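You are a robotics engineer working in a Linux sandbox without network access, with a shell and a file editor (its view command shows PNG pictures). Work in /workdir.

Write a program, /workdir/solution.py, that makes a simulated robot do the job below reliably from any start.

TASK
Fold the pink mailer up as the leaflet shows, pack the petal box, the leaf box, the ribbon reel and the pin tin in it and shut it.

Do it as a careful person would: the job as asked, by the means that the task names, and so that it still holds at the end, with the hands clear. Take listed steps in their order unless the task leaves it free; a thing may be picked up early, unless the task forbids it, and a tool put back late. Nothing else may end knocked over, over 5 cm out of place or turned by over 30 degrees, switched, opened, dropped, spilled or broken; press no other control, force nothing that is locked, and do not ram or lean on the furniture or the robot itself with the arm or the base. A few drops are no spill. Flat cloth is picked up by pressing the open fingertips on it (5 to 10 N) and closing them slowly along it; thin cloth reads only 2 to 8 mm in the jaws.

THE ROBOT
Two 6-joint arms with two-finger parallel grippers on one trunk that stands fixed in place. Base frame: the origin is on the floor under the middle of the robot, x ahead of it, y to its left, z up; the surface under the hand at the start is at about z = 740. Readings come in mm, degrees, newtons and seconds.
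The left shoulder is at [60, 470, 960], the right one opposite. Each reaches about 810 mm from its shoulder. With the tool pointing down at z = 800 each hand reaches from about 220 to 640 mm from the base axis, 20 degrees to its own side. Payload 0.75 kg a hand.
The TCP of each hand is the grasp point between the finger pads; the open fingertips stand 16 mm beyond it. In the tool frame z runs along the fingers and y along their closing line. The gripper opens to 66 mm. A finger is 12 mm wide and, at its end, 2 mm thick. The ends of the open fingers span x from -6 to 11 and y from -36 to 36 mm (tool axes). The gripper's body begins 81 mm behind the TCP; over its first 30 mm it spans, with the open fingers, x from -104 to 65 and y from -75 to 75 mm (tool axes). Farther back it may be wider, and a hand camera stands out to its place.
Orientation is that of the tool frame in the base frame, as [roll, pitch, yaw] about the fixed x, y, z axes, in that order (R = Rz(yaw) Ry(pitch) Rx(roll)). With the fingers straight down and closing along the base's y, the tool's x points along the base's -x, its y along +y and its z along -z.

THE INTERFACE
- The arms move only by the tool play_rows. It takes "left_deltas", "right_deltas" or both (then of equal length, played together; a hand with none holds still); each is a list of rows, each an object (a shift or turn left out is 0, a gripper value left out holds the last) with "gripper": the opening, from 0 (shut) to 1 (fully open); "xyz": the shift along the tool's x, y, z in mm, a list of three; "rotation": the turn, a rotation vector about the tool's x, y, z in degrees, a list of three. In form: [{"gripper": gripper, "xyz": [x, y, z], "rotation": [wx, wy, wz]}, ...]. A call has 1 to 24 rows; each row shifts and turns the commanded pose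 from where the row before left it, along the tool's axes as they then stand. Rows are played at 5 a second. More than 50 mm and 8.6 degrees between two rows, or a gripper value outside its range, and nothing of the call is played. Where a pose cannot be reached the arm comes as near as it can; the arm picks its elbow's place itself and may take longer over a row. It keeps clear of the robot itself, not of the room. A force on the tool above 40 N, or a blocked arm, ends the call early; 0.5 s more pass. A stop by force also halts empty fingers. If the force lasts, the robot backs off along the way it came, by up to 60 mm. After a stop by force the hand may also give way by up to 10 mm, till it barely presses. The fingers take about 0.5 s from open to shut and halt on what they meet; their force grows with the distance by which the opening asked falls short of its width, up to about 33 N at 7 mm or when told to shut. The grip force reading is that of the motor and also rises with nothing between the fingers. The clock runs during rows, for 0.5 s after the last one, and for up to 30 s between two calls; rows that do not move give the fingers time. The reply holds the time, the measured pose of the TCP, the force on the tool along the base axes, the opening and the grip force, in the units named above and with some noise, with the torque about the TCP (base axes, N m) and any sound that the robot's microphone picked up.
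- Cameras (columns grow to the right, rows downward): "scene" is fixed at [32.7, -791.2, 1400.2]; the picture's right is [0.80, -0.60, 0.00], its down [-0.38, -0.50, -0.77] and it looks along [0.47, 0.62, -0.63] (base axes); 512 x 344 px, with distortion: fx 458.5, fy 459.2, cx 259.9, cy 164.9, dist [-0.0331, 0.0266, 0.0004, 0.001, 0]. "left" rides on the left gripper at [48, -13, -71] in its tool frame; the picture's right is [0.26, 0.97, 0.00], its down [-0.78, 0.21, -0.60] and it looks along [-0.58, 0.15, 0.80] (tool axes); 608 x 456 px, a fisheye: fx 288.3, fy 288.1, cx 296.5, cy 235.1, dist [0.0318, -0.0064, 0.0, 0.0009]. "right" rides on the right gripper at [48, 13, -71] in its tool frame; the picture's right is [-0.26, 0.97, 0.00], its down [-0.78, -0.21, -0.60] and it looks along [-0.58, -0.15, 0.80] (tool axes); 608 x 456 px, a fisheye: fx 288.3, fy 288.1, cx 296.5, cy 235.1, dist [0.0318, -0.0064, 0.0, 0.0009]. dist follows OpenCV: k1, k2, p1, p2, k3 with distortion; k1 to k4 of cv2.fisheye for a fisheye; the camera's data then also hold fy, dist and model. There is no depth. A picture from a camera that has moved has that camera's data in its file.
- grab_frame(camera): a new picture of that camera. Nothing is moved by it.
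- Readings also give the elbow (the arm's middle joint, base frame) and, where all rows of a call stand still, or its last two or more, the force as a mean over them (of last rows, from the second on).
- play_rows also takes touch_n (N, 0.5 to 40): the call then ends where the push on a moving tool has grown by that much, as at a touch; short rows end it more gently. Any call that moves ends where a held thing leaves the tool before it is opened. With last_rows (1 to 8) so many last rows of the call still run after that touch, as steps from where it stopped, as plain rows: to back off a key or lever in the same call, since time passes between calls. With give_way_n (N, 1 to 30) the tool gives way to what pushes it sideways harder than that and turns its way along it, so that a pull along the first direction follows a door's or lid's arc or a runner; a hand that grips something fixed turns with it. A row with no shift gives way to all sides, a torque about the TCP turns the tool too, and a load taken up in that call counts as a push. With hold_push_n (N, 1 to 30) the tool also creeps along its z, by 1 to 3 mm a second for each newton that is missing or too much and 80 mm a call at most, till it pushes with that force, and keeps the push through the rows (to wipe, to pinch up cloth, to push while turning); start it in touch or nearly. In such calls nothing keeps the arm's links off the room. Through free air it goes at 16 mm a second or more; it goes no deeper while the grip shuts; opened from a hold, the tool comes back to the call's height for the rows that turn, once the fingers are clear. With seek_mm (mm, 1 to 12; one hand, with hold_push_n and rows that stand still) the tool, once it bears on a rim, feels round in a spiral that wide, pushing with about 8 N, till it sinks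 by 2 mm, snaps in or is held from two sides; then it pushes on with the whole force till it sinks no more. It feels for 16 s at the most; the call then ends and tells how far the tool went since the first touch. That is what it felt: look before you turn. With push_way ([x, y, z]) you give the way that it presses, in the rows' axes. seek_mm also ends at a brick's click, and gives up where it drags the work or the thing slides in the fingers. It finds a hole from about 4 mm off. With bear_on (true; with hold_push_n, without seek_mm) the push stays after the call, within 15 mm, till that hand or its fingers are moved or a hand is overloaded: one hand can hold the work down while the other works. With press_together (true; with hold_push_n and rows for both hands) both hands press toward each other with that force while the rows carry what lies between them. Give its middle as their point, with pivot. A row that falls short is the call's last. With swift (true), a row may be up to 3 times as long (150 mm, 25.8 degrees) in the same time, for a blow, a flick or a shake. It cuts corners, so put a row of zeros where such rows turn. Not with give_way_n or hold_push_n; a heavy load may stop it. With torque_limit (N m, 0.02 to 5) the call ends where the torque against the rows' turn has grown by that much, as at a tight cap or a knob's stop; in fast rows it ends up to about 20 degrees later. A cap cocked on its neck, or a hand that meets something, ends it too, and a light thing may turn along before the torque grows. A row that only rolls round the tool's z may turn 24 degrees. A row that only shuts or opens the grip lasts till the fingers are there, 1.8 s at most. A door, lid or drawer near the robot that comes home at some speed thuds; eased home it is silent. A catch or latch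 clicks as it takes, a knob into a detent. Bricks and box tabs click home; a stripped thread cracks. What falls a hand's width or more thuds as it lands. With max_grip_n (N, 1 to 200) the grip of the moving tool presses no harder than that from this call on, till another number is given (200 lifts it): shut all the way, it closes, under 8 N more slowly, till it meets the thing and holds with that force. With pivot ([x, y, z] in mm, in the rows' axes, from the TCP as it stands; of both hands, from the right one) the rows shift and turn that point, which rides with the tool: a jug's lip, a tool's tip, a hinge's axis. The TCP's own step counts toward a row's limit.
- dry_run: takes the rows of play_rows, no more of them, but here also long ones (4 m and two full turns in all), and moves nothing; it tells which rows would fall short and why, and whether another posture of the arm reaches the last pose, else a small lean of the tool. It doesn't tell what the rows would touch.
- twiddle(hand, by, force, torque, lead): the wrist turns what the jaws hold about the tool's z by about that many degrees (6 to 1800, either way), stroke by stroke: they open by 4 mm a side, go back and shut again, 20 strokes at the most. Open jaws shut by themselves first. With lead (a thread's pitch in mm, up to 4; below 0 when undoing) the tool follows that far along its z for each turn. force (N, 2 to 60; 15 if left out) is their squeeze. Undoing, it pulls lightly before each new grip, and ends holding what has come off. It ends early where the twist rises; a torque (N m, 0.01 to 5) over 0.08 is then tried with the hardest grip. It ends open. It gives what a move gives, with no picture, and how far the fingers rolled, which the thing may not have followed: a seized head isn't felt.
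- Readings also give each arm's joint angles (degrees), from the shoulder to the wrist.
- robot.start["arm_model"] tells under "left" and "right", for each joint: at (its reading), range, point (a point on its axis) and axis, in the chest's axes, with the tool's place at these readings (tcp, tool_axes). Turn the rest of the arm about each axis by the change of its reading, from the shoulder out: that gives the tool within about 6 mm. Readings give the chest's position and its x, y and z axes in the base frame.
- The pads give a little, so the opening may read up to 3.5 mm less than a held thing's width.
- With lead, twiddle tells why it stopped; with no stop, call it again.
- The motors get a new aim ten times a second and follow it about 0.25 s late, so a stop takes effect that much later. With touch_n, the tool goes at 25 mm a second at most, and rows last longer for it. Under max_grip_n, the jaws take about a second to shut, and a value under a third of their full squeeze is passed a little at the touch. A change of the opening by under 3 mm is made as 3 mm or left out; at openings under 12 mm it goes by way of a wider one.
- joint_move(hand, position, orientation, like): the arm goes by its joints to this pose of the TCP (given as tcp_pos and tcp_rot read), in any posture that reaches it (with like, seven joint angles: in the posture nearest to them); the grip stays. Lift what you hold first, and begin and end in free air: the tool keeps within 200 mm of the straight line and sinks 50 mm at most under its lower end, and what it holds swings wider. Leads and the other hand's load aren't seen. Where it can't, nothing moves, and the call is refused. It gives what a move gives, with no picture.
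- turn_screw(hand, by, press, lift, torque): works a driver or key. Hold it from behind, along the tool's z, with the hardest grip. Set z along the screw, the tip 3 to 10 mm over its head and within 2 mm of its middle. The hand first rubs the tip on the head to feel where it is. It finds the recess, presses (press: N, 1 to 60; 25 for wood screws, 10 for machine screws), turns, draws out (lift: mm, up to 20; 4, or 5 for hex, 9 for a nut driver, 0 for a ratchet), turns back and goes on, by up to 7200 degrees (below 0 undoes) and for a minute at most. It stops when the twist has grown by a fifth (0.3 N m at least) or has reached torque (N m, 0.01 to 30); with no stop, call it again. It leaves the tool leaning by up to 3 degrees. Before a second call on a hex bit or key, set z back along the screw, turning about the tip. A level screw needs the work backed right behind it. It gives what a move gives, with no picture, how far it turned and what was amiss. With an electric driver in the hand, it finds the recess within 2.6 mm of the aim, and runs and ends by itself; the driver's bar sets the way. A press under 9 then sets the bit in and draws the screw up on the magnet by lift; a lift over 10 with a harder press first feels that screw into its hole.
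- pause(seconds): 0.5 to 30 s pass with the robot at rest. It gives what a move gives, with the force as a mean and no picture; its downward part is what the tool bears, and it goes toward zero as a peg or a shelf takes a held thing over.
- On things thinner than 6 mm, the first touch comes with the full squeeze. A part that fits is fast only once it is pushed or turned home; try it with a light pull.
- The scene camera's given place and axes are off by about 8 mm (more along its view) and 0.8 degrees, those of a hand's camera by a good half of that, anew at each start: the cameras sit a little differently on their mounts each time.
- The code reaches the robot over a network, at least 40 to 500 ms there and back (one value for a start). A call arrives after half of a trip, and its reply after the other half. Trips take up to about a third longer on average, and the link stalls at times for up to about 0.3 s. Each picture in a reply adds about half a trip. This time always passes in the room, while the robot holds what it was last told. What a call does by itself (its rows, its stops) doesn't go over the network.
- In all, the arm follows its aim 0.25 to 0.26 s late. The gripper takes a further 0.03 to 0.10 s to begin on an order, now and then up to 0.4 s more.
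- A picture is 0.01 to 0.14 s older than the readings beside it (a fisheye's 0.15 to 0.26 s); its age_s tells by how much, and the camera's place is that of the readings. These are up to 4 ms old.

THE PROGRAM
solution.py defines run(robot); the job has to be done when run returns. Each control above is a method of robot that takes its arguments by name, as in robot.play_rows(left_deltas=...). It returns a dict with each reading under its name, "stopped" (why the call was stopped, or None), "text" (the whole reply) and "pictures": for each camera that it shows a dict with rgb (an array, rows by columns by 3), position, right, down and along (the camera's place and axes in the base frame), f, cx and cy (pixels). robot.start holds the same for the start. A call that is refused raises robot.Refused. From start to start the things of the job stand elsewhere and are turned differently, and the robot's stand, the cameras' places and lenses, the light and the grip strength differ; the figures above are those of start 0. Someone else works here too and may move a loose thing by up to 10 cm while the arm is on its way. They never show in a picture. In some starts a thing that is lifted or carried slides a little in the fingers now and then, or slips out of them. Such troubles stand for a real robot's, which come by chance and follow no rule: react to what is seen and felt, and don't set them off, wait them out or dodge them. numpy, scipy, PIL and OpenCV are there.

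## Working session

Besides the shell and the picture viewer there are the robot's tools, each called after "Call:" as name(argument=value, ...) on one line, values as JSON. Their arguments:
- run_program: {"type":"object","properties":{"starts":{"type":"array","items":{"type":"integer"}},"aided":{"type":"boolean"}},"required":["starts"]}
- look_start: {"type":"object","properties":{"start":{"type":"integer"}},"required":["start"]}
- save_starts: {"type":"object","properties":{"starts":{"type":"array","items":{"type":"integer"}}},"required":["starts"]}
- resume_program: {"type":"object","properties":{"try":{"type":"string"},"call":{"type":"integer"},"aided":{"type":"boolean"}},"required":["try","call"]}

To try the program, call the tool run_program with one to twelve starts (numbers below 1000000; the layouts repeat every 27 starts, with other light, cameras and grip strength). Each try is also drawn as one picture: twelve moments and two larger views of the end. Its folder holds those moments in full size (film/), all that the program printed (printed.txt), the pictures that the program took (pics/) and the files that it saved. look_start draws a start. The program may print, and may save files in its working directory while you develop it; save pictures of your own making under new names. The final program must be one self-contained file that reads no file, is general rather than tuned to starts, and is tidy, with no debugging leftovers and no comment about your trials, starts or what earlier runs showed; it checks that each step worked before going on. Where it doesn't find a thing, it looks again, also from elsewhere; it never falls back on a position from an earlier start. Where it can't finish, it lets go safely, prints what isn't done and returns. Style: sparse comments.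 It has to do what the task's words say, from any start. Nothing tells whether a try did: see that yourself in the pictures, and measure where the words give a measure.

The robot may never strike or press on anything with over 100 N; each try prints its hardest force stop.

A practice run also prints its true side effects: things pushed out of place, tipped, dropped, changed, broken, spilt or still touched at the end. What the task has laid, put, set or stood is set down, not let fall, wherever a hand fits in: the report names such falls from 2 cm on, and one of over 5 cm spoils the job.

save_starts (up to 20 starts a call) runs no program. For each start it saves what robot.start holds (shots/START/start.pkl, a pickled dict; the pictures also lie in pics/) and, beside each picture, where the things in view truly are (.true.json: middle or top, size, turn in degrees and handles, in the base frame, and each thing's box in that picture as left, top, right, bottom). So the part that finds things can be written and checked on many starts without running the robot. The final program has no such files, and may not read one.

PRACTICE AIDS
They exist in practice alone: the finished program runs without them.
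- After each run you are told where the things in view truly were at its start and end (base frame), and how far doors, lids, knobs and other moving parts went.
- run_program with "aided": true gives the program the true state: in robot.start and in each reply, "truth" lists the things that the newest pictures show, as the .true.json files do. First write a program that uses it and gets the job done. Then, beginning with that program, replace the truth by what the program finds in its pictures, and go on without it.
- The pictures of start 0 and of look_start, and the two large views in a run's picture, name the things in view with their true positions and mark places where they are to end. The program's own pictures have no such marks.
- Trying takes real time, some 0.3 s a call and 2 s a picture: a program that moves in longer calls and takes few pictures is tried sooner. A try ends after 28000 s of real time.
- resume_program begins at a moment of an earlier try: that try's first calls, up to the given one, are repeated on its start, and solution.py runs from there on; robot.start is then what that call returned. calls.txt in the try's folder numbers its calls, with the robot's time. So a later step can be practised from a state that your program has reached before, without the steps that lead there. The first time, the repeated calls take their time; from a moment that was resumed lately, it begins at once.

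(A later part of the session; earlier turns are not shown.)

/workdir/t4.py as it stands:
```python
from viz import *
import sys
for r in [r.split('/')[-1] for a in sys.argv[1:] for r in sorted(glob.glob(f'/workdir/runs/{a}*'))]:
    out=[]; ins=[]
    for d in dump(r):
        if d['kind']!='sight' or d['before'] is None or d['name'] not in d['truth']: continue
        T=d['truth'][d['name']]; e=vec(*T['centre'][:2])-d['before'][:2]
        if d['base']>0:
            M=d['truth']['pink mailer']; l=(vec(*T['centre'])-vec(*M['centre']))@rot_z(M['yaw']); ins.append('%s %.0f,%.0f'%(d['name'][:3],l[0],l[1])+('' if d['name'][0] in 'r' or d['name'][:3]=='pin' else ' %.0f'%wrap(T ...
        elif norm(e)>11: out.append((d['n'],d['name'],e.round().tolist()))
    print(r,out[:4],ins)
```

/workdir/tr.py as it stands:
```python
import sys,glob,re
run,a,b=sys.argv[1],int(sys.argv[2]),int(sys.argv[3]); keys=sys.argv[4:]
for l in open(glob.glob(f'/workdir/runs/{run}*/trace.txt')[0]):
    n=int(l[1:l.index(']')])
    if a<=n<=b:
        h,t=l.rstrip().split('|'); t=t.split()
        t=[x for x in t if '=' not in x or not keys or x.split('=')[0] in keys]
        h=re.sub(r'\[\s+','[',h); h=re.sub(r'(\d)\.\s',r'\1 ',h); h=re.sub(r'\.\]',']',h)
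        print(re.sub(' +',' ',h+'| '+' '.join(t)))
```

Call:
run_program(starts=[9,10,11,12,14,15,16,18], aided=true)

```text
start 9: the program ran to its end; ended at 1217 s after 601 calls; force stops 0; side effects: none; picture: runs/058_start9/film.png
truly, at the start (base frame, mm): pink mailer middle [364.0, 74.0, 741.0], turned -69.0 degrees; petal box middle [534.0, 311.0, 749.0], turned -70.0 degrees; pink mailer inside top [368.0, 76.0, 743.0], turned -69.0 degrees; leaf box middle [593.0, -108.0, 748.0], turned 71.0 degrees; ribbon reel middle [369.0, 388.0, 749.0], turned 148.0 degrees; pin tin middle [274.0, -136.0, 748.0], turned 51.0 degrees; pink mailer right front ear middle [328.0, -56.0, 741.0], turned to -0.0 degrees (shut 90.0, open 0.0); pink mailer front wall middle [289.0, 46.0, 741.0], turned to 0.0 degrees (shut 90.0, open 0.0); pink mailer right outer wall middle [405.0, -33.0, 741.0], turned to -0.0 degrees (shut 90.0, open 0.0); pink mailer right wall top middle [415.0, -61.0, 741.0], turned to 0.0 degrees (shut 90.0, open 0.0); pink mailer right inner wall middle [426.0, -89.0, 741.0], turned to 0.0 degrees (shut 90.0, open 0.0); pink mailer left lid wing middle [481.0, 222.0, 741.0], turned to 0.0 degrees (shut 90.0, open 0.0); pink mailer left back ear middle [400.0, 204.0, 741.0], turned to 0.0 degrees (shut 90.0, open 0.0); pink mailer right back ear middle [477.0, 1.0, 741.0], turned to 0.0 degrees (shut 90.0, open 0.0); pink mailer left inner wall middle [302.0, 237.0, 741.0], turned to 0.0 degrees (shut 90.0, open 0.0); pink mailer left wall top middle [313.0, 210.0, 741.0], turned to 0.0 degrees (shut 90.0, open 0.0)
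truly, at the end (base frame, mm): pink mailer inside top [364.0, 4.0, 743.0], turned -99.0 degrees; pink mailer left wall top middle [373.0, 89.0, 795.0], turned to 81.9 degrees (shut 90.0, open 0.0); pink mailer right wall top middle [348.0, -79.0, 795.0], turned to 81.3 degrees (shut 90.0, open 0.0); pink mailer left outer wall middle [374.0, 92.0, 768.0], turned to 89.5 degrees (shut 90.0, open 0.0); pink mailer right outer wall middle [347.0, -83.0, 768.0], turned to 89.5 degrees (shut 90.0, open 0.0); pink mailer left inner wall middle [373.0, 85.0, 769.0], turned to 97.3 degrees (shut 90.0, open 0.0); pink mailer right inner wall middle [348.0, -76.0, 770.0], turned to 97.9 degrees (shut 90.0, open 0.0); pink mailer right lid wing middle [350.0, -67.0, 773.0], turned to 103.3 degrees (shut 90.0, open 0.0); pink mailer lid middle [361.0, 5.0, 792.0], turned to 91.5 degrees (shut 90.0, open 0.0); pink mailer front wall middle [306.0, 13.0, 768.0], turned to 89.4 degrees (shut 90.0, open 0.0); pink mailer tuck flap middle [309.0, 13.0, 767.0], turned to 88.0 degrees (shut 90.0, open 0.0); pink mailer back wall middle [414.0, -3.0, 768.0], turned to 91.0 degrees (shut 90.0, open 0.0)
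truly, parts that move: pink mailer right front ear turns from 90 (shut) to 0 (open) degrees: -0 at the start, -46.1 to 172 on the way, 89.5 at the end; pink mailer front wall turns from 90 (shut) to 0 (open) degrees: 0 at the start, -0.1 to 151.1 on the way, 89.4 at the end; pink mailer right outer wall turns from 90 (shut) to 0 (open) degrees: -0 at the start, -0 to 90.9 on the way, 89.5 at the end; pink mailer right wall top turns from 90 (shut) to 0 (open) degrees: 0 at the start, 0 to 98.8 on the way, 81.3 at the end; pink mailer right inner wall turns from 90 (shut) to 0 (open) degrees: 0 at the start, 0 to 108.8 on the way, 97.9 at the end; pink mailer left lid wing turns from 90 (shut) to 0 (open) degrees: 0 at the start, -0.5 to 172 on the way, 101.9 at the end; pink mailer left back ear turns from 90 (shut) to 0 (open) degrees: 0 at the start, -21.1 to 172 on the way, 89.5 at the end; pink mailer right back ear turns from 90 (shut) to 0 (open) degrees: 0 at the start, -40.6 to 172 on the way, 89.5 at the end
DONE
repeats {'turn the blank': 2, 'lift the flap': 2} clicks 4

start 10: the program ran to its end; ended at 1063 s after 523 calls; force stops 0; side effects: none; picture: runs/058_start10/film.png
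truly, at the start (base frame, mm): pink mailer middle [356.0, -130.0, 741.0], turned -94.0 degrees; petal box middle [360.0, 234.0, 749.0], turned 36.0 degrees; pink mailer inside top [360.0, -130.0, 743.0], turned -94.0 degrees; leaf box middle [579.0, -346.0, 748.0], turned 112.0 degrees; ribbon reel middle [462.0, 271.0, 749.0], turned -68.0 degrees; pin tin middle [452.0, -354.0, 748.0], turned -4.0 degrees; pink mailer right outer wall middle [348.0, -245.0, 741.0], turned to -0.0 degrees (shut 90.0, open 0.0); pink mailer right wall top middle [346.0, -274.0, 741.0], turned to 0.0 degrees (shut 90.0, open 0.0); pink mailer right back ear middle [428.0, -244.0, 741.0], turned to 0.0 degrees (shut 90.0, open 0.0); pink mailer right inner wall middle [344.0, -304.0, 741.0], turned to 0.0 degrees (shut 90.0, open 0.0); pink mailer right front ear middle [269.0, -233.0, 741.0], turned to -0.0 degrees (shut 90.0, open 0.0); pink mailer left inner wall middle [368.0, 44.0, 741.0], turned to 0.0 degrees (shut 90.0, open 0.0); pink mailer left wall top middle [366.0, 15.0, 741.0], turned to 0.0 degrees (shut 90.0, open 0.0); pink mailer left outer wall middle [364.0, -15.0, 741.0], turned to -0.0 degrees (shut 90.0, open 0.0); pink mailer back wall middle [437.0, -136.0, 741.0], turned to -0.0 degrees (shut 90.0, open 0.0); pink mailer front wall middle [276.0, -124.0, 741.0], turned to 0.0 degrees (shut 90.0, open 0.0)
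truly, at the end (base frame, mm): pink mailer inside top [350.0, -1.0, 743.0], turned -104.0 degrees; pink mailer right wall top middle [326.0, -82.0, 795.0], turned to 82.0 degrees (shut 90.0, open 0.0); pink mailer left wall top middle [367.0, 83.0, 795.0], turned to 82.4 degrees (shut 90.0, open 0.0); pink mailer right outer wall middle [325.0, -86.0, 768.0], turned to 89.5 degrees (shut 90.0, open 0.0); pink mailer left outer wall middle [368.0, 86.0, 768.0], turned to 89.5 degrees (shut 90.0, open 0.0); pink mailer right inner wall middle [327.0, -79.0, 769.0], turned to 97.2 degrees (shut 90.0, open 0.0); pink mailer left inner wall middle [366.0, 79.0, 769.0], turned to 96.7 degrees (shut 90.0, open 0.0); pink mailer right lid wing middle [329.0, -70.0, 773.0], turned to 103.3 degrees (shut 90.0, open 0.0); pink mailer left lid wing middle [364.0, 71.0, 773.0], turned to 101.7 degrees (shut 90.0, open 0.0); pink mailer front wall middle [293.0, 14.0, 768.0], turned to 89.2 degrees (shut 90.0, open 0.0); pink mailer tuck flap middle [296.0, 13.0, 767.0], turned to 88.0 degrees (shut 90.0, open 0.0); pink mailer lid middle [347.0, 0.0, 792.0], turned to 91.5 degrees (shut 90.0, open 0.0); pink mailer back wall middle [399.0, -13.0, 768.0], turned to 91.0 degrees (shut 90.0, open 0.0)
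truly, parts that move: pink mailer right outer wall turns from 90 (shut) to 0 (open) degrees: -0 at the start, -0 to 90.9 on the way, 89.5 at the end; pink mailer right wall top turns from 90 (shut) to 0 (open) degrees: 0 at the start, 0 to 93.5 on the way, 82 at the end; pink mailer right back ear turns from 90 (shut) to 0 (open) degrees: 0 at the start, -21 to 170.4 on the way, 89.5 at the end; pink mailer right inner wall turns from 90 (shut) to 0 (open) degrees: 0 at the start, 0 to 104.3 on the way, 97.2 at the end; pink mailer right front ear turns from 90 (shut) to 0 (open) degrees: -0 at the start, -44.7 to 172 on the way, 89.5 at the end; pink mailer left inner wall turns from 90 (shut) to 0 (open) degrees: 0 at the start, 0 to 106.8 on the way, 96.7 at the end; pink mailer left wall top turns from 90 (shut) to 0 (open) degrees: 0 at the start, 0 to 99 on the way, 82.4 at the end; pink mailer left outer wall turns from 90 (shut) to 0 (open) degrees: -0 at the start, -0 to 90.9 on the way, 89.5 at the end
DONE
repeats {} clicks 4

start 11: the program ran to its end; ended at 1340 s after 600 calls; force stops 1, the hardest at 48 N; side effects: none; picture: runs/058_start11/film.png
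truly, at the start (base frame, mm): pink mailer middle [250.0, 33.0, 741.0], turned -108.0 degrees; petal box middle [353.0, 422.0, 749.0], turned 105.0 degrees; pink mailer inside top [253.0, 32.0, 743.0], turned -108.0 degrees; leaf box middle [375.0, -253.0, 748.0], turned 103.0 degrees; ribbon reel middle [383.0, 248.0, 749.0], turned 76.0 degrees; pin tin middle [270.0, -223.0, 748.0], turned -157.0 degrees; pink mailer right back ear middle [291.0, -95.0, 741.0], turned to 0.0 degrees (shut 90.0, open 0.0); pink mailer right outer wall middle [213.0, -76.0, 741.0], turned to -0.0 degrees (shut 90.0, open 0.0); pink mailer back wall middle [327.0, 7.0, 741.0], turned to -0.0 degrees (shut 90.0, open 0.0); pink mailer right wall top middle [204.0, -105.0, 741.0], turned to 0.0 degrees (shut 90.0, open 0.0); pink mailer right lid wing middle [372.0, -110.0, 741.0], turned to 0.0 degrees (shut 90.0, open 0.0); pink mailer right inner wall middle [194.0, -132.0, 741.0], turned to 0.0 degrees (shut 90.0, open 0.0); pink mailer lid middle [402.0, -18.0, 741.0], turned to -0.0 degrees (shut 90.0, open 0.0); pink mailer right front ear middle [140.0, -45.0, 741.0], turned to -0.0 degrees (shut 90.0, open 0.0); pink mailer front wall middle [173.0, 58.0, 741.0], turned to 0.0 degrees (shut 90.0, open 0.0); pink mailer left inner wall middle [305.0, 198.0, 741.0], turned to 0.0 degrees (shut 90.0, open 0.0)
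truly, at the end (base frame, mm): pink mailer inside top [357.0, 12.0, 743.0], turned -105.0 degrees; pink mailer left wall top middle [375.0, 96.0, 795.0], turned to 80.6 degrees (shut 90.0, open 0.0); pink mailer left outer wall middle [376.0, 99.0, 768.0], turned to 89.5 degrees (shut 90.0, open 0.0); pink mailer left inner wall middle [374.0, 92.0, 770.0], turned to 98.5 degrees (shut 90.0, open 0.0); pink mailer right wall top middle [331.0, -69.0, 795.0], turned to 83.8 degrees (shut 90.0, open 0.0); pink mailer right outer wall middle [330.0, -72.0, 768.0], turned to 89.5 degrees (shut 90.0, open 0.0); pink mailer right inner wall middle [332.0, -65.0, 769.0], turned to 95.4 degrees (shut 90.0, open 0.0); pink mailer right lid wing middle [335.0, -57.0, 773.0], turned to 103.2 degrees (shut 90.0, open 0.0); pink mailer front wall middle [300.0, 27.0, 768.0], turned to 89.2 degrees (shut 90.0, open 0.0); pink mailer tuck flap middle [303.0, 27.0, 767.0], turned to 88.0 degrees (shut 90.0, open 0.0); pink mailer lid middle [354.0, 13.0, 792.0], turned to 91.5 degrees (shut 90.0, open 0.0); pink mailer back wall middle [405.0, -1.0, 768.0], turned to 91.0 degrees (shut 90.0, open 0.0)
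truly, parts that move: pink mailer right back ear turns from 90 (shut) to 0 (open) degrees: 0 at the start, -34.3 to 172 on the way, 89.5 at the end; pink mailer right outer wall turns from 90 (shut) to 0 (open) degrees: -0 at the start, -0 to 90.8 on the way, 89.5 at the end; pink mailer back wall turns from 90 (shut) to 0 (open) degrees: -0 at the start, -0 to 156.5 on the way, 91 at the end; pink mailer right wall top turns from 90 (shut) to 0 (open) degrees: 0 at the start, 0 to 98.4 on the way, 83.8 at the end; pink mailer right lid wing turns from 90 (shut) to 0 (open) degrees: 0 at the start, 0 to 172 on the way, 103.2 at the end; pink mailer right inner wall turns from 90 (shut) to 0 (open) degrees: 0 at the start, 0 to 110.2 on the way, 95.4 at the end; pink mailer lid turns from 90 (shut) to 0 (open) degrees: -0 at the start, -103.1 to 91.5 on the way, 91.5 at the end; pink mailer right front ear turns from 90 (shut) to 0 (open) degrees: -0 at the start, -52.2 to 172 on the way, 89.5 at the end
     [151] {'stopped': 'stopped in row 1 (right hand): the force on the tool passed its limit at 48 N (the readings are from after the stop); the commanded pose is now the measured one', 'stopped in row 1 (right
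While trying to lift the flap: a move ended early: stopped in row 1 (right hand): the force on the tool passed its limit at 48 N (the readings are from after the stop); the commanded pose is now the measured one.
DONE
repeats {'turn the blank': 2} clicks 4

start 12: the program ran to its end; ended at 1085 s after 554 calls; force stops 0; side effects: none; picture: runs/058_start12/film.png
truly, at the start (base frame, mm): pink mailer middle [265.0, 85.0, 741.0], turned -102.0 degrees; petal box middle [495.0, 305.0, 749.0], turned 70.0 degrees; pink mailer inside top [269.0, 84.0, 743.0], turned -102.0 degrees; leaf box middle [331.0, -184.0, 748.0], turned 59.0 degrees; ribbon reel middle [381.0, 308.0, 749.0], turned 57.0 degrees; pin tin middle [314.0, -318.0, 748.0], turned -149.0 degrees; pink mailer left back ear middle [366.0, 174.0, 741.0], turned to 0.0 degrees (shut 90.0, open 0.0); pink mailer left lid wing middle [443.0, 144.0, 741.0], turned to 0.0 degrees (shut 90.0, open 0.0); pink mailer left wall top middle [296.0, 226.0, 741.0], turned to 0.0 degrees (shut 90.0, open 0.0); pink mailer left inner wall middle [302.0, 255.0, 741.0], turned to 0.0 degrees (shut 90.0, open 0.0); pink mailer left outer wall middle [289.0, 197.0, 741.0], turned to -0.0 degrees (shut 90.0, open 0.0); pink mailer back wall middle [344.0, 68.0, 741.0], turned to -0.0 degrees (shut 90.0, open 0.0); pink mailer lid middle [422.0, 51.0, 741.0], turned to -0.0 degrees (shut 90.0, open 0.0); pink mailer left front ear middle [210.0, 208.0, 741.0], turned to -0.0 degrees (shut 90.0, open 0.0); pink mailer right back ear middle [319.0, -38.0, 741.0], turned to 0.0 degrees (shut 90.0, open 0.0); pink mailer right outer wall middle [240.0, -28.0, 741.0], turned to -0.0 degrees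 (shut 90.0, open 0.0)
truly, at the end (base frame, mm): pink mailer inside top [356.0, 0.0, 743.0], turned -105.0 degrees; pink mailer left wall top middle [375.0, 84.0, 795.0], turned to 81.9 degrees (shut 90.0, open 0.0); pink mailer right wall top middle [330.0, -81.0, 795.0], turned to 81.8 degrees (shut 90.0, open 0.0); pink mailer left outer wall middle [376.0, 87.0, 768.0], turned to 89.5 degrees (shut 90.0, open 0.0); pink mailer left inner wall middle [374.0, 80.0, 769.0], turned to 97.3 degrees (shut 90.0, open 0.0); pink mailer right outer wall middle [329.0, -84.0, 768.0], turned to 89.5 degrees (shut 90.0, open 0.0); pink mailer right inner wall middle [331.0, -77.0, 769.0], turned to 97.3 degrees (shut 90.0, open 0.0); pink mailer right lid wing middle [334.0, -69.0, 773.0], turned to 103.2 degrees (shut 90.0, open 0.0); pink mailer front wall middle [300.0, 16.0, 768.0], turned to 89.2 degrees (shut 90.0, open 0.0); pink mailer tuck flap middle [303.0, 15.0, 767.0], turned to 88.0 degrees (shut 90.0, open 0.0); pink mailer lid middle [353.0, 1.0, 792.0], turned to 91.5 degrees (shut 90.0, open 0.0); pink mailer back wall middle [405.0, -13.0, 768.0], turned to 91.0 degrees (shut 90.0, open 0.0)
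truly, parts that move: pink mailer left back ear turns from 90 (shut) to 0 (open) degrees: 0 at the start, -61.1 to 172 on the way, 89.5 at the end; pink mailer left lid wing turns from 90 (shut) to 0 (open) degrees: 0 at the start, 0 to 172 on the way, 101.8 at the end; pink mailer left wall top turns from 90 (shut) to 0 (open) degrees: 0 at the start, 0 to 99 on the way, 81.9 at the end; pink mailer left inner wall turns from 90 (shut) to 0 (open) degrees: 0 at the start, 0 to 102.4 on the way, 97.3 at the end; pink mailer left outer wall turns from 90 (shut) to 0 (open) degrees: -0 at the start, -0 to 90.9 on the way, 89.5 at the end; pink mailer back wall turns from 90 (shut) to 0 (open) degrees: -0 at the start, -0 to 156.5 on the way, 91 at the end; pink mailer lid turns from 90 (shut) to 0 (open) degrees: -0 at the start, -103.4 to 91.5 on the way, 91.5 at the end; pink mailer left front ear turns from 90 (shut) to 0 (open) degrees: -0 at the start, -51.9 to 172 on the way, 89.5 at the end
DONE
repeats {'turn the blank': 2} clicks 4

start 14: the program ran to its end; ended at 1181 s after 565 calls; force stops 0; side effects: none; picture: runs/058_start14/film.png
truly, at the start (base frame, mm): pink mailer middle [329.0, 92.0, 741.0], turned -51.0 degrees; petal box middle [572.0, 404.0, 749.0], turned -160.0 degrees; pink mailer inside top [332.0, 95.0, 743.0], turned -51.0 degrees; leaf box middle [523.0, -335.0, 748.0], turned 54.0 degrees; ribbon reel middle [318.0, 305.0, 749.0], turned 166.0 degrees; pin tin middle [398.0, -225.0, 748.0], turned -138.0 degrees; pink mailer right front ear middle [335.0, -42.0, 741.0], turned to -0.0 degrees (shut 90.0, open 0.0); pink mailer right wall top middle [420.0, -20.0, 741.0], turned to 0.0 degrees (shut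 90.0, open 0.0); pink mailer right inner wall middle [439.0, -43.0, 741.0], turned to 0.0 degrees (shut 90.0, open 0.0); pink mailer right outer wall middle [401.0, 3.0, 741.0], turned to -0.0 degrees (shut 90.0, open 0.0); pink mailer front wall middle [266.0, 42.0, 741.0], turned to 0.0 degrees (shut 90.0, open 0.0); pink mailer right back ear middle [459.0, 58.0, 741.0], turned to 0.0 degrees (shut 90.0, open 0.0); pink mailer left back ear middle [323.0, 227.0, 741.0], turned to 0.0 degrees (shut 90.0, open 0.0); pink mailer left lid wing middle [394.0, 269.0, 741.0], turned to 0.0 degrees (shut 90.0, open 0.0); pink mailer back wall middle [392.0, 143.0, 741.0], turned to -0.0 degrees (shut 90.0, open 0.0); pink mailer left outer wall middle [257.0, 182.0, 741.0], turned to -0.0 degrees (shut 90.0, open 0.0)
truly, at the end (base frame, mm): pink mailer middle [341.0, 8.0, 741.0], turned -101.0 degrees; pink mailer inside top [345.0, 7.0, 743.0], turned -101.0 degrees; pink mailer left wall top middle [357.0, 91.0, 795.0], turned to 82.6 degrees (shut 90.0, open 0.0); pink mailer left outer wall middle [357.0, 95.0, 768.0], turned to 89.5 degrees (shut 90.0, open 0.0); pink mailer right wall top middle [325.0, -76.0, 795.0], turned to 81.0 degrees (shut 90.0, open 0.0); pink mailer left inner wall middle [356.0, 88.0, 769.0], turned to 96.6 degrees (shut 90.0, open 0.0); pink mailer right outer wall middle [324.0, -79.0, 768.0], turned to 89.5 degrees (shut 90.0, open 0.0); pink mailer right inner wall middle [326.0, -72.0, 770.0], turned to 98.1 degrees (shut 90.0, open 0.0); pink mailer right lid wing middle [328.0, -64.0, 773.0], turned to 103.3 degrees (shut 90.0, open 0.0); pink mailer lid middle [341.0, 8.0, 792.0], turned to 91.5 degrees (shut 90.0, open 0.0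); pink mailer front wall middle [287.0, 18.0, 768.0], turned to 89.2 degrees (shut 90.0, open 0.0); pink mailer tuck flap middle [290.0, 17.0, 767.0], turned to 88.0 degrees (shut 90.0, open 0.0); pink mailer back wall middle [394.0, -2.0, 768.0], turned to 91.0 degrees (shut 90.0, open 0.0)
truly, parts that move: pink mailer right front ear turns from 90 (shut) to 0 (open) degrees: -0 at the start, -55.4 to 172 on the way, 89.5 at the end; pink mailer right wall top turns from 90 (shut) to 0 (open) degrees: 0 at the start, 0 to 98.9 on the way, 81 at the end; pink mailer right inner wall turns from 90 (shut) to 0 (open) degrees: 0 at the start, 0 to 102 on the way, 98.1 at the end; pink mailer right outer wall turns from 90 (shut) to 0 (open) degrees: -0 at the start, -0 to 90.9 on the way, 89.5 at the end; pink mailer front wall turns from 90 (shut) to 0 (open) degrees: 0 at the start, -0.1 to 153.7 on the way, 89.2 at the end; pink mailer right back ear turns from 90 (shut) to 0 (open) degrees: 0 at the start, -40.4 to 172 on the way, 89.5 at the end; pink mailer left back ear turns from 90 (shut) to 0 (open) degrees: 0 at the start, -21.2 to 171.2 on the way, 89.5 at the end; pink mailer left lid wing turns from 90 (shut) to 0 (open) degrees: 0 at the start, -0.5 to 172 on the way, 102.1 at the end
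DONE
repeats {'fold the flap': 2} clicks 4

start 15: the program ran to its end; ended at 1175 s after 579 calls; force stops 0; side effects: none; picture: runs/058_start15/film.png
truly, at the start (base frame, mm): pink mailer middle [304.0, -33.0, 741.0], turned -86.0 degrees; petal box middle [293.0, 276.0, 749.0], turned -67.0 degrees; pink mailer inside top [308.0, -33.0, 743.0], turned -86.0 degrees; leaf box middle [377.0, -339.0, 748.0], turned -178.0 degrees; ribbon reel middle [421.0, 385.0, 749.0], turned 13.0 degrees; pin tin middle [266.0, -319.0, 748.0], turned 66.0 degrees; pink mailer right back ear middle [390.0, -137.0, 741.0], turned to 0.0 degrees (shut 90.0, open 0.0); pink mailer right wall top middle [313.0, -178.0, 741.0], turned to 0.0 degrees (shut 90.0, open 0.0); pink mailer right outer wall middle [311.0, -148.0, 741.0], turned to -0.0 degrees (shut 90.0, open 0.0); pink mailer right inner wall middle [315.0, -207.0, 741.0], turned to 0.0 degrees (shut 90.0, open 0.0); pink mailer right lid wing middle [471.0, -120.0, 741.0], turned to 0.0 degrees (shut 90.0, open 0.0); pink mailer back wall middle [385.0, -28.0, 741.0], turned to -0.0 degrees (shut 90.0, open 0.0); pink mailer right front ear middle [231.0, -147.0, 741.0], turned to -0.0 degrees (shut 90.0, open 0.0); pink mailer lid middle [464.0, -24.0, 741.0], turned to -0.0 degrees (shut 90.0, open 0.0); pink mailer left wall top middle [295.0, 111.0, 741.0], turned to 0.0 degrees (shut 90.0, open 0.0); pink mailer left outer wall middle [297.0, 81.0, 741.0], turned to -0.0 degrees (shut 90.0, open 0.0)
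truly, at the end (base frame, mm): pink mailer inside top [344.0, 8.0, 743.0], turned -103.0 degrees; pink mailer left wall top middle [360.0, 92.0, 795.0], turned to 84.7 degrees (shut 90.0, open 0.0); pink mailer left outer wall middle [361.0, 95.0, 768.0], turned to 89.5 degrees (shut 90.0, open 0.0); pink mailer right wall top middle [321.0, -74.0, 795.0], turned to 80.7 degrees (shut 90.0, open 0.0); pink mailer right outer wall middle [320.0, -77.0, 768.0], turned to 89.5 degrees (shut 90.0, open 0.0); pink mailer right inner wall middle [321.0, -70.0, 770.0], turned to 98.4 degrees (shut 90.0, open 0.0); pink mailer right lid wing middle [324.0, -61.0, 773.0], turned to 103.2 degrees (shut 90.0, open 0.0); pink mailer front wall middle [287.0, 22.0, 768.0], turned to 89.2 degrees (shut 90.0, open 0.0); pink mailer lid middle [341.0, 9.0, 792.0], turned to 91.5 degrees (shut 90.0, open 0.0); pink mailer tuck flap middle [290.0, 21.0, 767.0], turned to 88.0 degrees (shut 90.0, open 0.0); pink mailer back wall middle [393.0, -3.0, 768.0], turned to 91.0 degrees (shut 90.0, open 0.0)
truly, parts that move: pink mailer right back ear turns from 90 (shut) to 0 (open) degrees: 0 at the start, -40.5 to 172 on the way, 89.5 at the end; pink mailer right wall top turns from 90 (shut) to 0 (open) degrees: 0 at the start, 0 to 99 on the way, 80.7 at the end; pink mailer right outer wall turns from 90 (shut) to 0 (open) degrees: -0 at the start, -0 to 90.9 on the way, 89.5 at the end; pink mailer right inner wall turns from 90 (shut) to 0 (open) degrees: 0 at the start, 0 to 110.8 on the way, 98.4 at the end; pink mailer right lid wing turns from 90 (shut) to 0 (open) degrees: 0 at the start, -0.3 to 172 on the way, 103.2 at the end; pink mailer back wall turns from 90 (shut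) to 0 (open) degrees: -0 at the start, -0 to 151.4 on the way, 91 at the end; pink mailer right front ear turns from 90 (shut) to 0 (open) degrees: -0 at the start, -46.4 to 172 on the way, 89.5 at the end; pink mailer lid turns from 90 (shut) to 0 (open) degrees: -0 at the start, -100.1 to 91.5 on the way, 91.5 at the end
DONE
repeats {'turn the blank': 2, 'lift the flap': 2, 'fold the right wing': 2, 'fold the flap': 2} clicks 4

start 16: the program ran to its end; ended at 1290 s after 587 calls; force stops 0; side effects: none; picture: runs/058_start16/film.png
truly, at the start (base frame, mm): pink mailer middle [370.0, 59.0, 741.0], turned -99.0 degrees; petal box middle [288.0, 269.0, 749.0], turned -83.0 degrees; pink mailer inside top [374.0, 58.0, 743.0], turned -99.0 degrees; leaf box middle [409.0, -308.0, 748.0], turned 154.0 degrees; ribbon reel middle [537.0, 215.0, 749.0], turned -133.0 degrees; pin tin middle [531.0, -200.0, 748.0], turned -86.0 degrees; pink mailer left front ear middle [308.0, 178.0, 741.0], turned to -0.0 degrees (shut 90.0, open 0.0); pink mailer left outer wall middle [388.0, 172.0, 741.0], turned to -0.0 degrees (shut 90.0, open 0.0); pink mailer front wall middle [291.0, 71.0, 741.0], turned to 0.0 degrees (shut 90.0, open 0.0); pink mailer right inner wall middle [345.0, -114.0, 741.0], turned to 0.0 degrees (shut 90.0, open 0.0); pink mailer left wall top middle [392.0, 202.0, 741.0], turned to 0.0 degrees (shut 90.0, open 0.0); pink mailer right wall top middle [349.0, -85.0, 741.0], turned to 0.0 degrees (shut 90.0, open 0.0); pink mailer left inner wall middle [396.0, 231.0, 741.0], turned to 0.0 degrees (shut 90.0, open 0.0); pink mailer right outer wall middle [353.0, -55.0, 741.0], turned to -0.0 degrees (shut 90.0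, open 0.0); pink mailer left back ear middle [465.0, 154.0, 741.0], turned to 0.0 degrees (shut 90.0, open 0.0); pink mailer right front ear middle [276.0, -37.0, 741.0], turned to -0.0 degrees (shut 90.0, open 0.0)
truly, at the end (base frame, mm): pink mailer inside top [354.0, 10.0, 743.0], turned -104.0 degrees; pink mailer left wall top middle [371.0, 93.0, 795.0], turned to 82.1 degrees (shut 90.0, open 0.0); pink mailer right wall top middle [329.0, -72.0, 795.0], turned to 82.4 degrees (shut 90.0, open 0.0); pink mailer left outer wall middle [372.0, 97.0, 768.0], turned to 89.5 degrees (shut 90.0, open 0.0); pink mailer left inner wall middle [370.0, 90.0, 769.0], turned to 97.0 degrees (shut 90.0, open 0.0); pink mailer right outer wall middle [328.0, -75.0, 768.0], turned to 89.5 degrees (shut 90.0, open 0.0); pink mailer right inner wall middle [330.0, -68.0, 769.0], turned to 96.7 degrees (shut 90.0, open 0.0); pink mailer right lid wing middle [332.0, -60.0, 773.0], turned to 103.3 degrees (shut 90.0, open 0.0); pink mailer front wall middle [297.0, 24.0, 768.0], turned to 89.2 degrees (shut 90.0, open 0.0); pink mailer tuck flap middle [300.0, 24.0, 767.0], turned to 88.0 degrees (shut 90.0, open 0.0); pink mailer lid middle [350.0, 11.0, 792.0], turned to 91.5 degrees (shut 90.0, open 0.0); pink mailer back wall middle [402.0, -3.0, 768.0], turned to 91.0 degrees (shut 90.0, open 0.0)
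truly, parts that move: pink mailer left front ear turns from 90 (shut) to 0 (open) degrees: -0 at the start, -43.4 to 172 on the way, 89.5 at the end; pink mailer left outer wall turns from 90 (shut) to 0 (open) degrees: -0 at the start, -0 to 90.9 on the way, 89.5 at the end; pink mailer front wall turns from 90 (shut) to 0 (open) degrees: 0 at the start, 0 to 150.4 on the way, 89.2 at the end; pink mailer right inner wall turns from 90 (shut) to 0 (open) degrees: 0 at the start, 0 to 111.1 on the way, 96.7 at the end; pink mailer left wall top turns from 90 (shut) to 0 (open) degrees: 0 at the start, 0 to 99 on the way, 82.1 at the end; pink mailer right wall top turns from 90 (shut) to 0 (open) degrees: 0 at the start, 0 to 97.6 on the way, 82.4 at the end; pink mailer left inner wall turns from 90 (shut) to 0 (open) degrees: 0 at the start, 0 to 100.1 on the way, 97 at the end; pink mailer right outer wall turns from 90 (shut) to 0 (open) degrees: -0 at the start, -0 to 90.9 on the way, 89.5 at the end
DONE
repeats {'put the pin tin aside': 2} clicks 4

start 18: the program ran to its end; ended at 1107 s after 558 calls; force stops 0; side effects: none; picture: runs/058_start18/film.png
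truly, at the start (base frame, mm): pink mailer middle [309.0, 120.0, 741.0], turned -111.0 degrees; petal box middle [520.0, 336.0, 749.0], turned 49.0 degrees; pink mailer inside top [313.0, 118.0, 743.0], turned -111.0 degrees; leaf box middle [422.0, -187.0, 748.0], turned -173.0 degrees; ribbon reel middle [369.0, 436.0, 749.0], turned -127.0 degrees; pin tin middle [512.0, -81.0, 748.0], turned 33.0 degrees; pink mailer right back ear middle [344.0, -10.0, 741.0], turned to 0.0 degrees (shut 90.0, open 0.0); pink mailer right lid wing middle [425.0, -28.0, 741.0], turned to 0.0 degrees (shut 90.0, open 0.0); pink mailer right outer wall middle [268.0, 13.0, 741.0], turned to -0.0 degrees (shut 90.0, open 0.0); pink mailer right wall top middle [257.0, -15.0, 741.0], turned to 0.0 degrees (shut 90.0, open 0.0); pink mailer right inner wall middle [246.0, -42.0, 741.0], turned to 0.0 degrees (shut 90.0, open 0.0); pink mailer back wall middle [385.0, 91.0, 741.0], turned to -0.0 degrees (shut 90.0, open 0.0); pink mailer lid middle [459.0, 62.0, 741.0], turned to -0.0 degrees (shut 90.0, open 0.0); pink mailer right front ear middle [196.0, 47.0, 741.0], turned to -0.0 degrees (shut 90.0, open 0.0); pink mailer left inner wall middle [372.0, 282.0, 741.0], turned to 0.0 degrees (shut 90.0, open 0.0); pink mailer left wall top middle [361.0, 255.0, 741.0], turned to 0.0 degrees (shut 90.0, open 0.0)
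truly, at the end (base frame, mm): pink mailer middle [353.0, 1.0, 741.0], turned -106.0 degrees; pink mailer inside top [357.0, 0.0, 743.0], turned -106.0 degrees; pink mailer left wall top middle [377.0, 83.0, 795.0], turned to 83.7 degrees (shut 90.0, open 0.0); pink mailer right wall top middle [329.0, -81.0, 795.0], turned to 83.1 degrees (shut 90.0, open 0.0); pink mailer left outer wall middle [378.0, 86.0, 768.0], turned to 89.5 degrees (shut 90.0, open 0.0); pink mailer right outer wall middle [328.0, -84.0, 768.0], turned to 89.5 degrees (shut 90.0, open 0.0); pink mailer left inner wall middle [376.0, 79.0, 769.0], turned to 95.5 degrees (shut 90.0, open 0.0); pink mailer right inner wall middle [330.0, -77.0, 769.0], turned to 96.1 degrees (shut 90.0, open 0.0); pink mailer right lid wing middle [333.0, -69.0, 773.0], turned to 103.2 degrees (shut 90.0, open 0.0); pink mailer front wall middle [300.0, 16.0, 768.0], turned to 89.2 degrees (shut 90.0, open 0.0); pink mailer tuck flap middle [303.0, 15.0, 767.0], turned to 88.0 degrees (shut 90.0, open 0.0); pink mailer lid middle [354.0, 1.0, 792.0], turned to 91.5 degrees (shut 90.0, open 0.0); pink mailer back wall middle [405.0, -14.0, 768.0], turned to 91.0 degrees (shut 90.0, open 0.0)
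truly, parts that move: pink mailer right back ear turns from 90 (shut) to 0 (open) degrees: 0 at the start, -21.1 to 172 on the way, 89.5 at the end; pink mailer right lid wing turns from 90 (shut) to 0 (open) degrees: 0 at the start, -0.2 to 172 on the way, 103.2 at the end; pink mailer right outer wall turns from 90 (shut) to 0 (open) degrees: -0 at the start, -0 to 90.9 on the way, 89.5 at the end; pink mailer right wall top turns from 90 (shut) to 0 (open) degrees: 0 at the start, 0 to 91.3 on the way, 83.1 at the end; pink mailer right inner wall turns from 90 (shut) to 0 (open) degrees: 0 at the start, 0 to 108.6 on the way, 96.1 at the end; pink mailer back wall turns from 90 (shut) to 0 (open) degrees: -0 at the start, -0 to 151.2 on the way, 91 at the end; pink mailer lid turns from 90 (shut) to 0 (open) degrees: -0 at the start, -98.8 to 91.5 on the way, 91.5 at the end; pink mailer right front ear turns from 90 (shut) to 0 (open) degrees: -0 at the start, -47.3 to 172 on the way, 89.5 at the end
DONE
repeats {} clicks 4
```

```bash
cd /workdir; python3 tr.py 058_start11 140 153 T | cut -c1-110; python3 lg.py 058_start16 45 150 | grep -i "pin\|stop" | cut -c1-120; python3 lg.py 058_start15 440 530 | cut -c1-130;  python3 lg.py 058_start14 470 510 | cut -c1-130; python3 t4.py 058
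```

```text
[140] look>swing:1216 l p[-9.2 -130.3 136.4] e[0.3 1.7 1.4] F[-4 5 -2] w65.8 | M324,46,742 -162 t0
[142] park>swing:1216 l p[-93.8 -313.4 211.8] e[0.5 -0.1 1.8] F[-0 -0 -4] w65.8 | M324,46,742 -162 t0
[143] travel>swing:1216 r p[29.9 232.5 44.5] e[-0.1 1 -1.6] F[6 3 2] w66.0 | M324,46,742 -162 t0
[144] pry>approach:1230 r p[30.4 230.7 7.7] e[0.4 -0.8 0.6] F[-1 -1 2] w66.0 | M324,46,742 -162 t0
[145] attempt>pry:1725 r p[31.6 231.4 4 ] e[1.6 -0 4.9] F[6 4 19] w66.0 | M324,46,742 -162 t0
[146] attempt>pry:1726 r p[31.1 235.4 3.3] e[1.1 4 4.3] F[5 5 22] w54.7 | M324,45,742 -162 t0
[147] attempt>pry:1729 r p[31.1 235.3 3.3] e[1.1 3.9 4.2] F[6 7 31] w54.5 | M324,45,742 -162 t0
[148] attempt>pry:1730 r p[30.7 234.3 3.3] e[0.7 2.8 4.2] F[8 7 29] w51.3 | M324,44,742 -162 t0
[150] attempt>pry:1733 r p[29.8 226.2 15.7] e[-0.2 -2.5 3.6] F[5 12 28] w49.7 | M333,51,742 -164 t0 T=29
[151] attempt>pry:1735 r p[29.1 230 19.3] e[0 0 0] F[0 0 1] w58.7 | M334,53,742 -164 t0 T=11
[152] back_off>let_go:1244 r p[29.4 229.7 19.4] e[0.3 -0.3 0.1] F[0 -0 -4] w58.7 | M334,53,742 -164 t0 T=11
[153] back_off>let_go:1248 r p[23.7 199.8 88.5] e[-2.7 -1.1 5.6] F[-0 1 -4] w58.7 | M334,53,742 -164 t0 T=11
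 [45] survey pin tin True [ 527. -203.7 0. ] err [-4. -3.7 0. ] z748 t0
[100] 184s put the pin tin aside
 [103] hover pin tin True [ 527. -203.8 0. ] err [-4. -3.8 0. ] z748 t0
 [107] hover pin tin True [ 527. -204.5 0. ] err [-4. -4.5 0. ] z748 t0
 [113] stop row 7 right: the held thing left
 [125] search pin tin True [ 528.5 -231.5 0. ] err [-4.5 -2.5 0. ] z748 t0
[125] 231s put the pin tin aside
 [128] hover pin tin True [ 528.5 -233. 0. ] err [-4.5 -4. 0. ] z748 t0
 [132] hover pin tin True [ 527.8 -233. 0. ] err [-5.2 -4. 0. ] z748 t0
 [443] seen_inside pin tin True [360. -40.7 0. ] err [-1. -0.7 0. ] z768 t0
 [446] 905s put_in r [0.62] M 365,-2 -90 (+0.3 -0.6 -0.6) 
[446] 905s fold the right wing
 [455] 928s take_over_lid r [0.67] M 366,1 -91 (+0.6 +0.6 -0.9) L=9
 [468] 957s pinch_wing r [0.73] M 357,1 -93 (+1.3 +0.4 -0.4) Rw=24
[468] 957s fold the right wing
 [481] 986s take_over_lid l [0.66] M 359,-0 -93 (-0.4 -3.3 -0.4) Rw=172
[481] 986s fold the left wing
 [497] 1020s fold_far_wing l [0.67] M 359,-1 -94 (+0.5 -3.7 -0.5) L=25 Lw=102
[497] 1020s fold the flap
 [506] 1041s fold_flap l [0.76] M 351,-0 -90 (+1.1 -4.1 -0.4) L=30 T=12
[506] 1041s fold the flap
 [515] 1062s fold_flap l [0.79] M 359,-0 -98 (-0.6 -3.1 -0.0) T=61
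[515] 1062s tuck in the flap
 [524] 1078s tuck r [0.7] M 351,6 -102 (-0.4 +0.5 -0.9) L=7 Rw=103
 [470] 984s take_over_lid l [0.69] M 362,3 -91 (+0.9 +0.2 -0.0) Rw=172
[470] 984s fold the left wing
 [486] 1020s fold_far_wing l [0.61] M 361,2 -91 (+1.1 -0.3 -0.2) L=25 Lw=102
[486] 1020s fold the flap
 [496] 1043s fold_flap l [0.62] M 350,5 -89 (+2.2 -0.9 -0.0) 
[496] 1043s fold the flap
 [504] 1064s fold_flap l [0.69] M 357,4 -94 (+0.4 +0.2 +0.1) T=62
[504] 1064s tuck in the flap
058_start10 [] ['pet -31,4 0', 'lea 36,3 0', 'rib -36,3', 'pin 36,2']
058_start11 [(71, 'ribbon reel', [-39.0, 56.0])] ['pet -32,1 -1', 'lea 35,2 -1', 'rib -35,1', 'pin 36,2']
058_start12 [] ['pet -29,2 0', 'lea 35,-2 0', 'rib -33,2', 'pin 35,-5']
058_start14 [] ['pet -29,4 0', 'lea 35,5 0', 'rib -30,4', 'pin 35,5']
058_start15 [(339, 'petal box', [51.0, -6.0])] ['pet -31,4 0', 'lea 37,-1 0', 'rib -34,4', 'pin 39,-5']
058_start16 [(125, 'pin tin', [6.0, -24.0])] ['pet -29,3 1', 'lea 35,6 0', 'rib -30,2', 'pin 34,5']
058_start18 [] ['pet -31,3 0', 'lea 37,4 0', 'rib -35,1', 'pin 38,1']
058_start9 [(53, 'pin tin', [-18.0, 68.0])] ['pet -28,-1 0', 'lea 32,6 0', 'rib -29,-4', 'pin 33,2']
```

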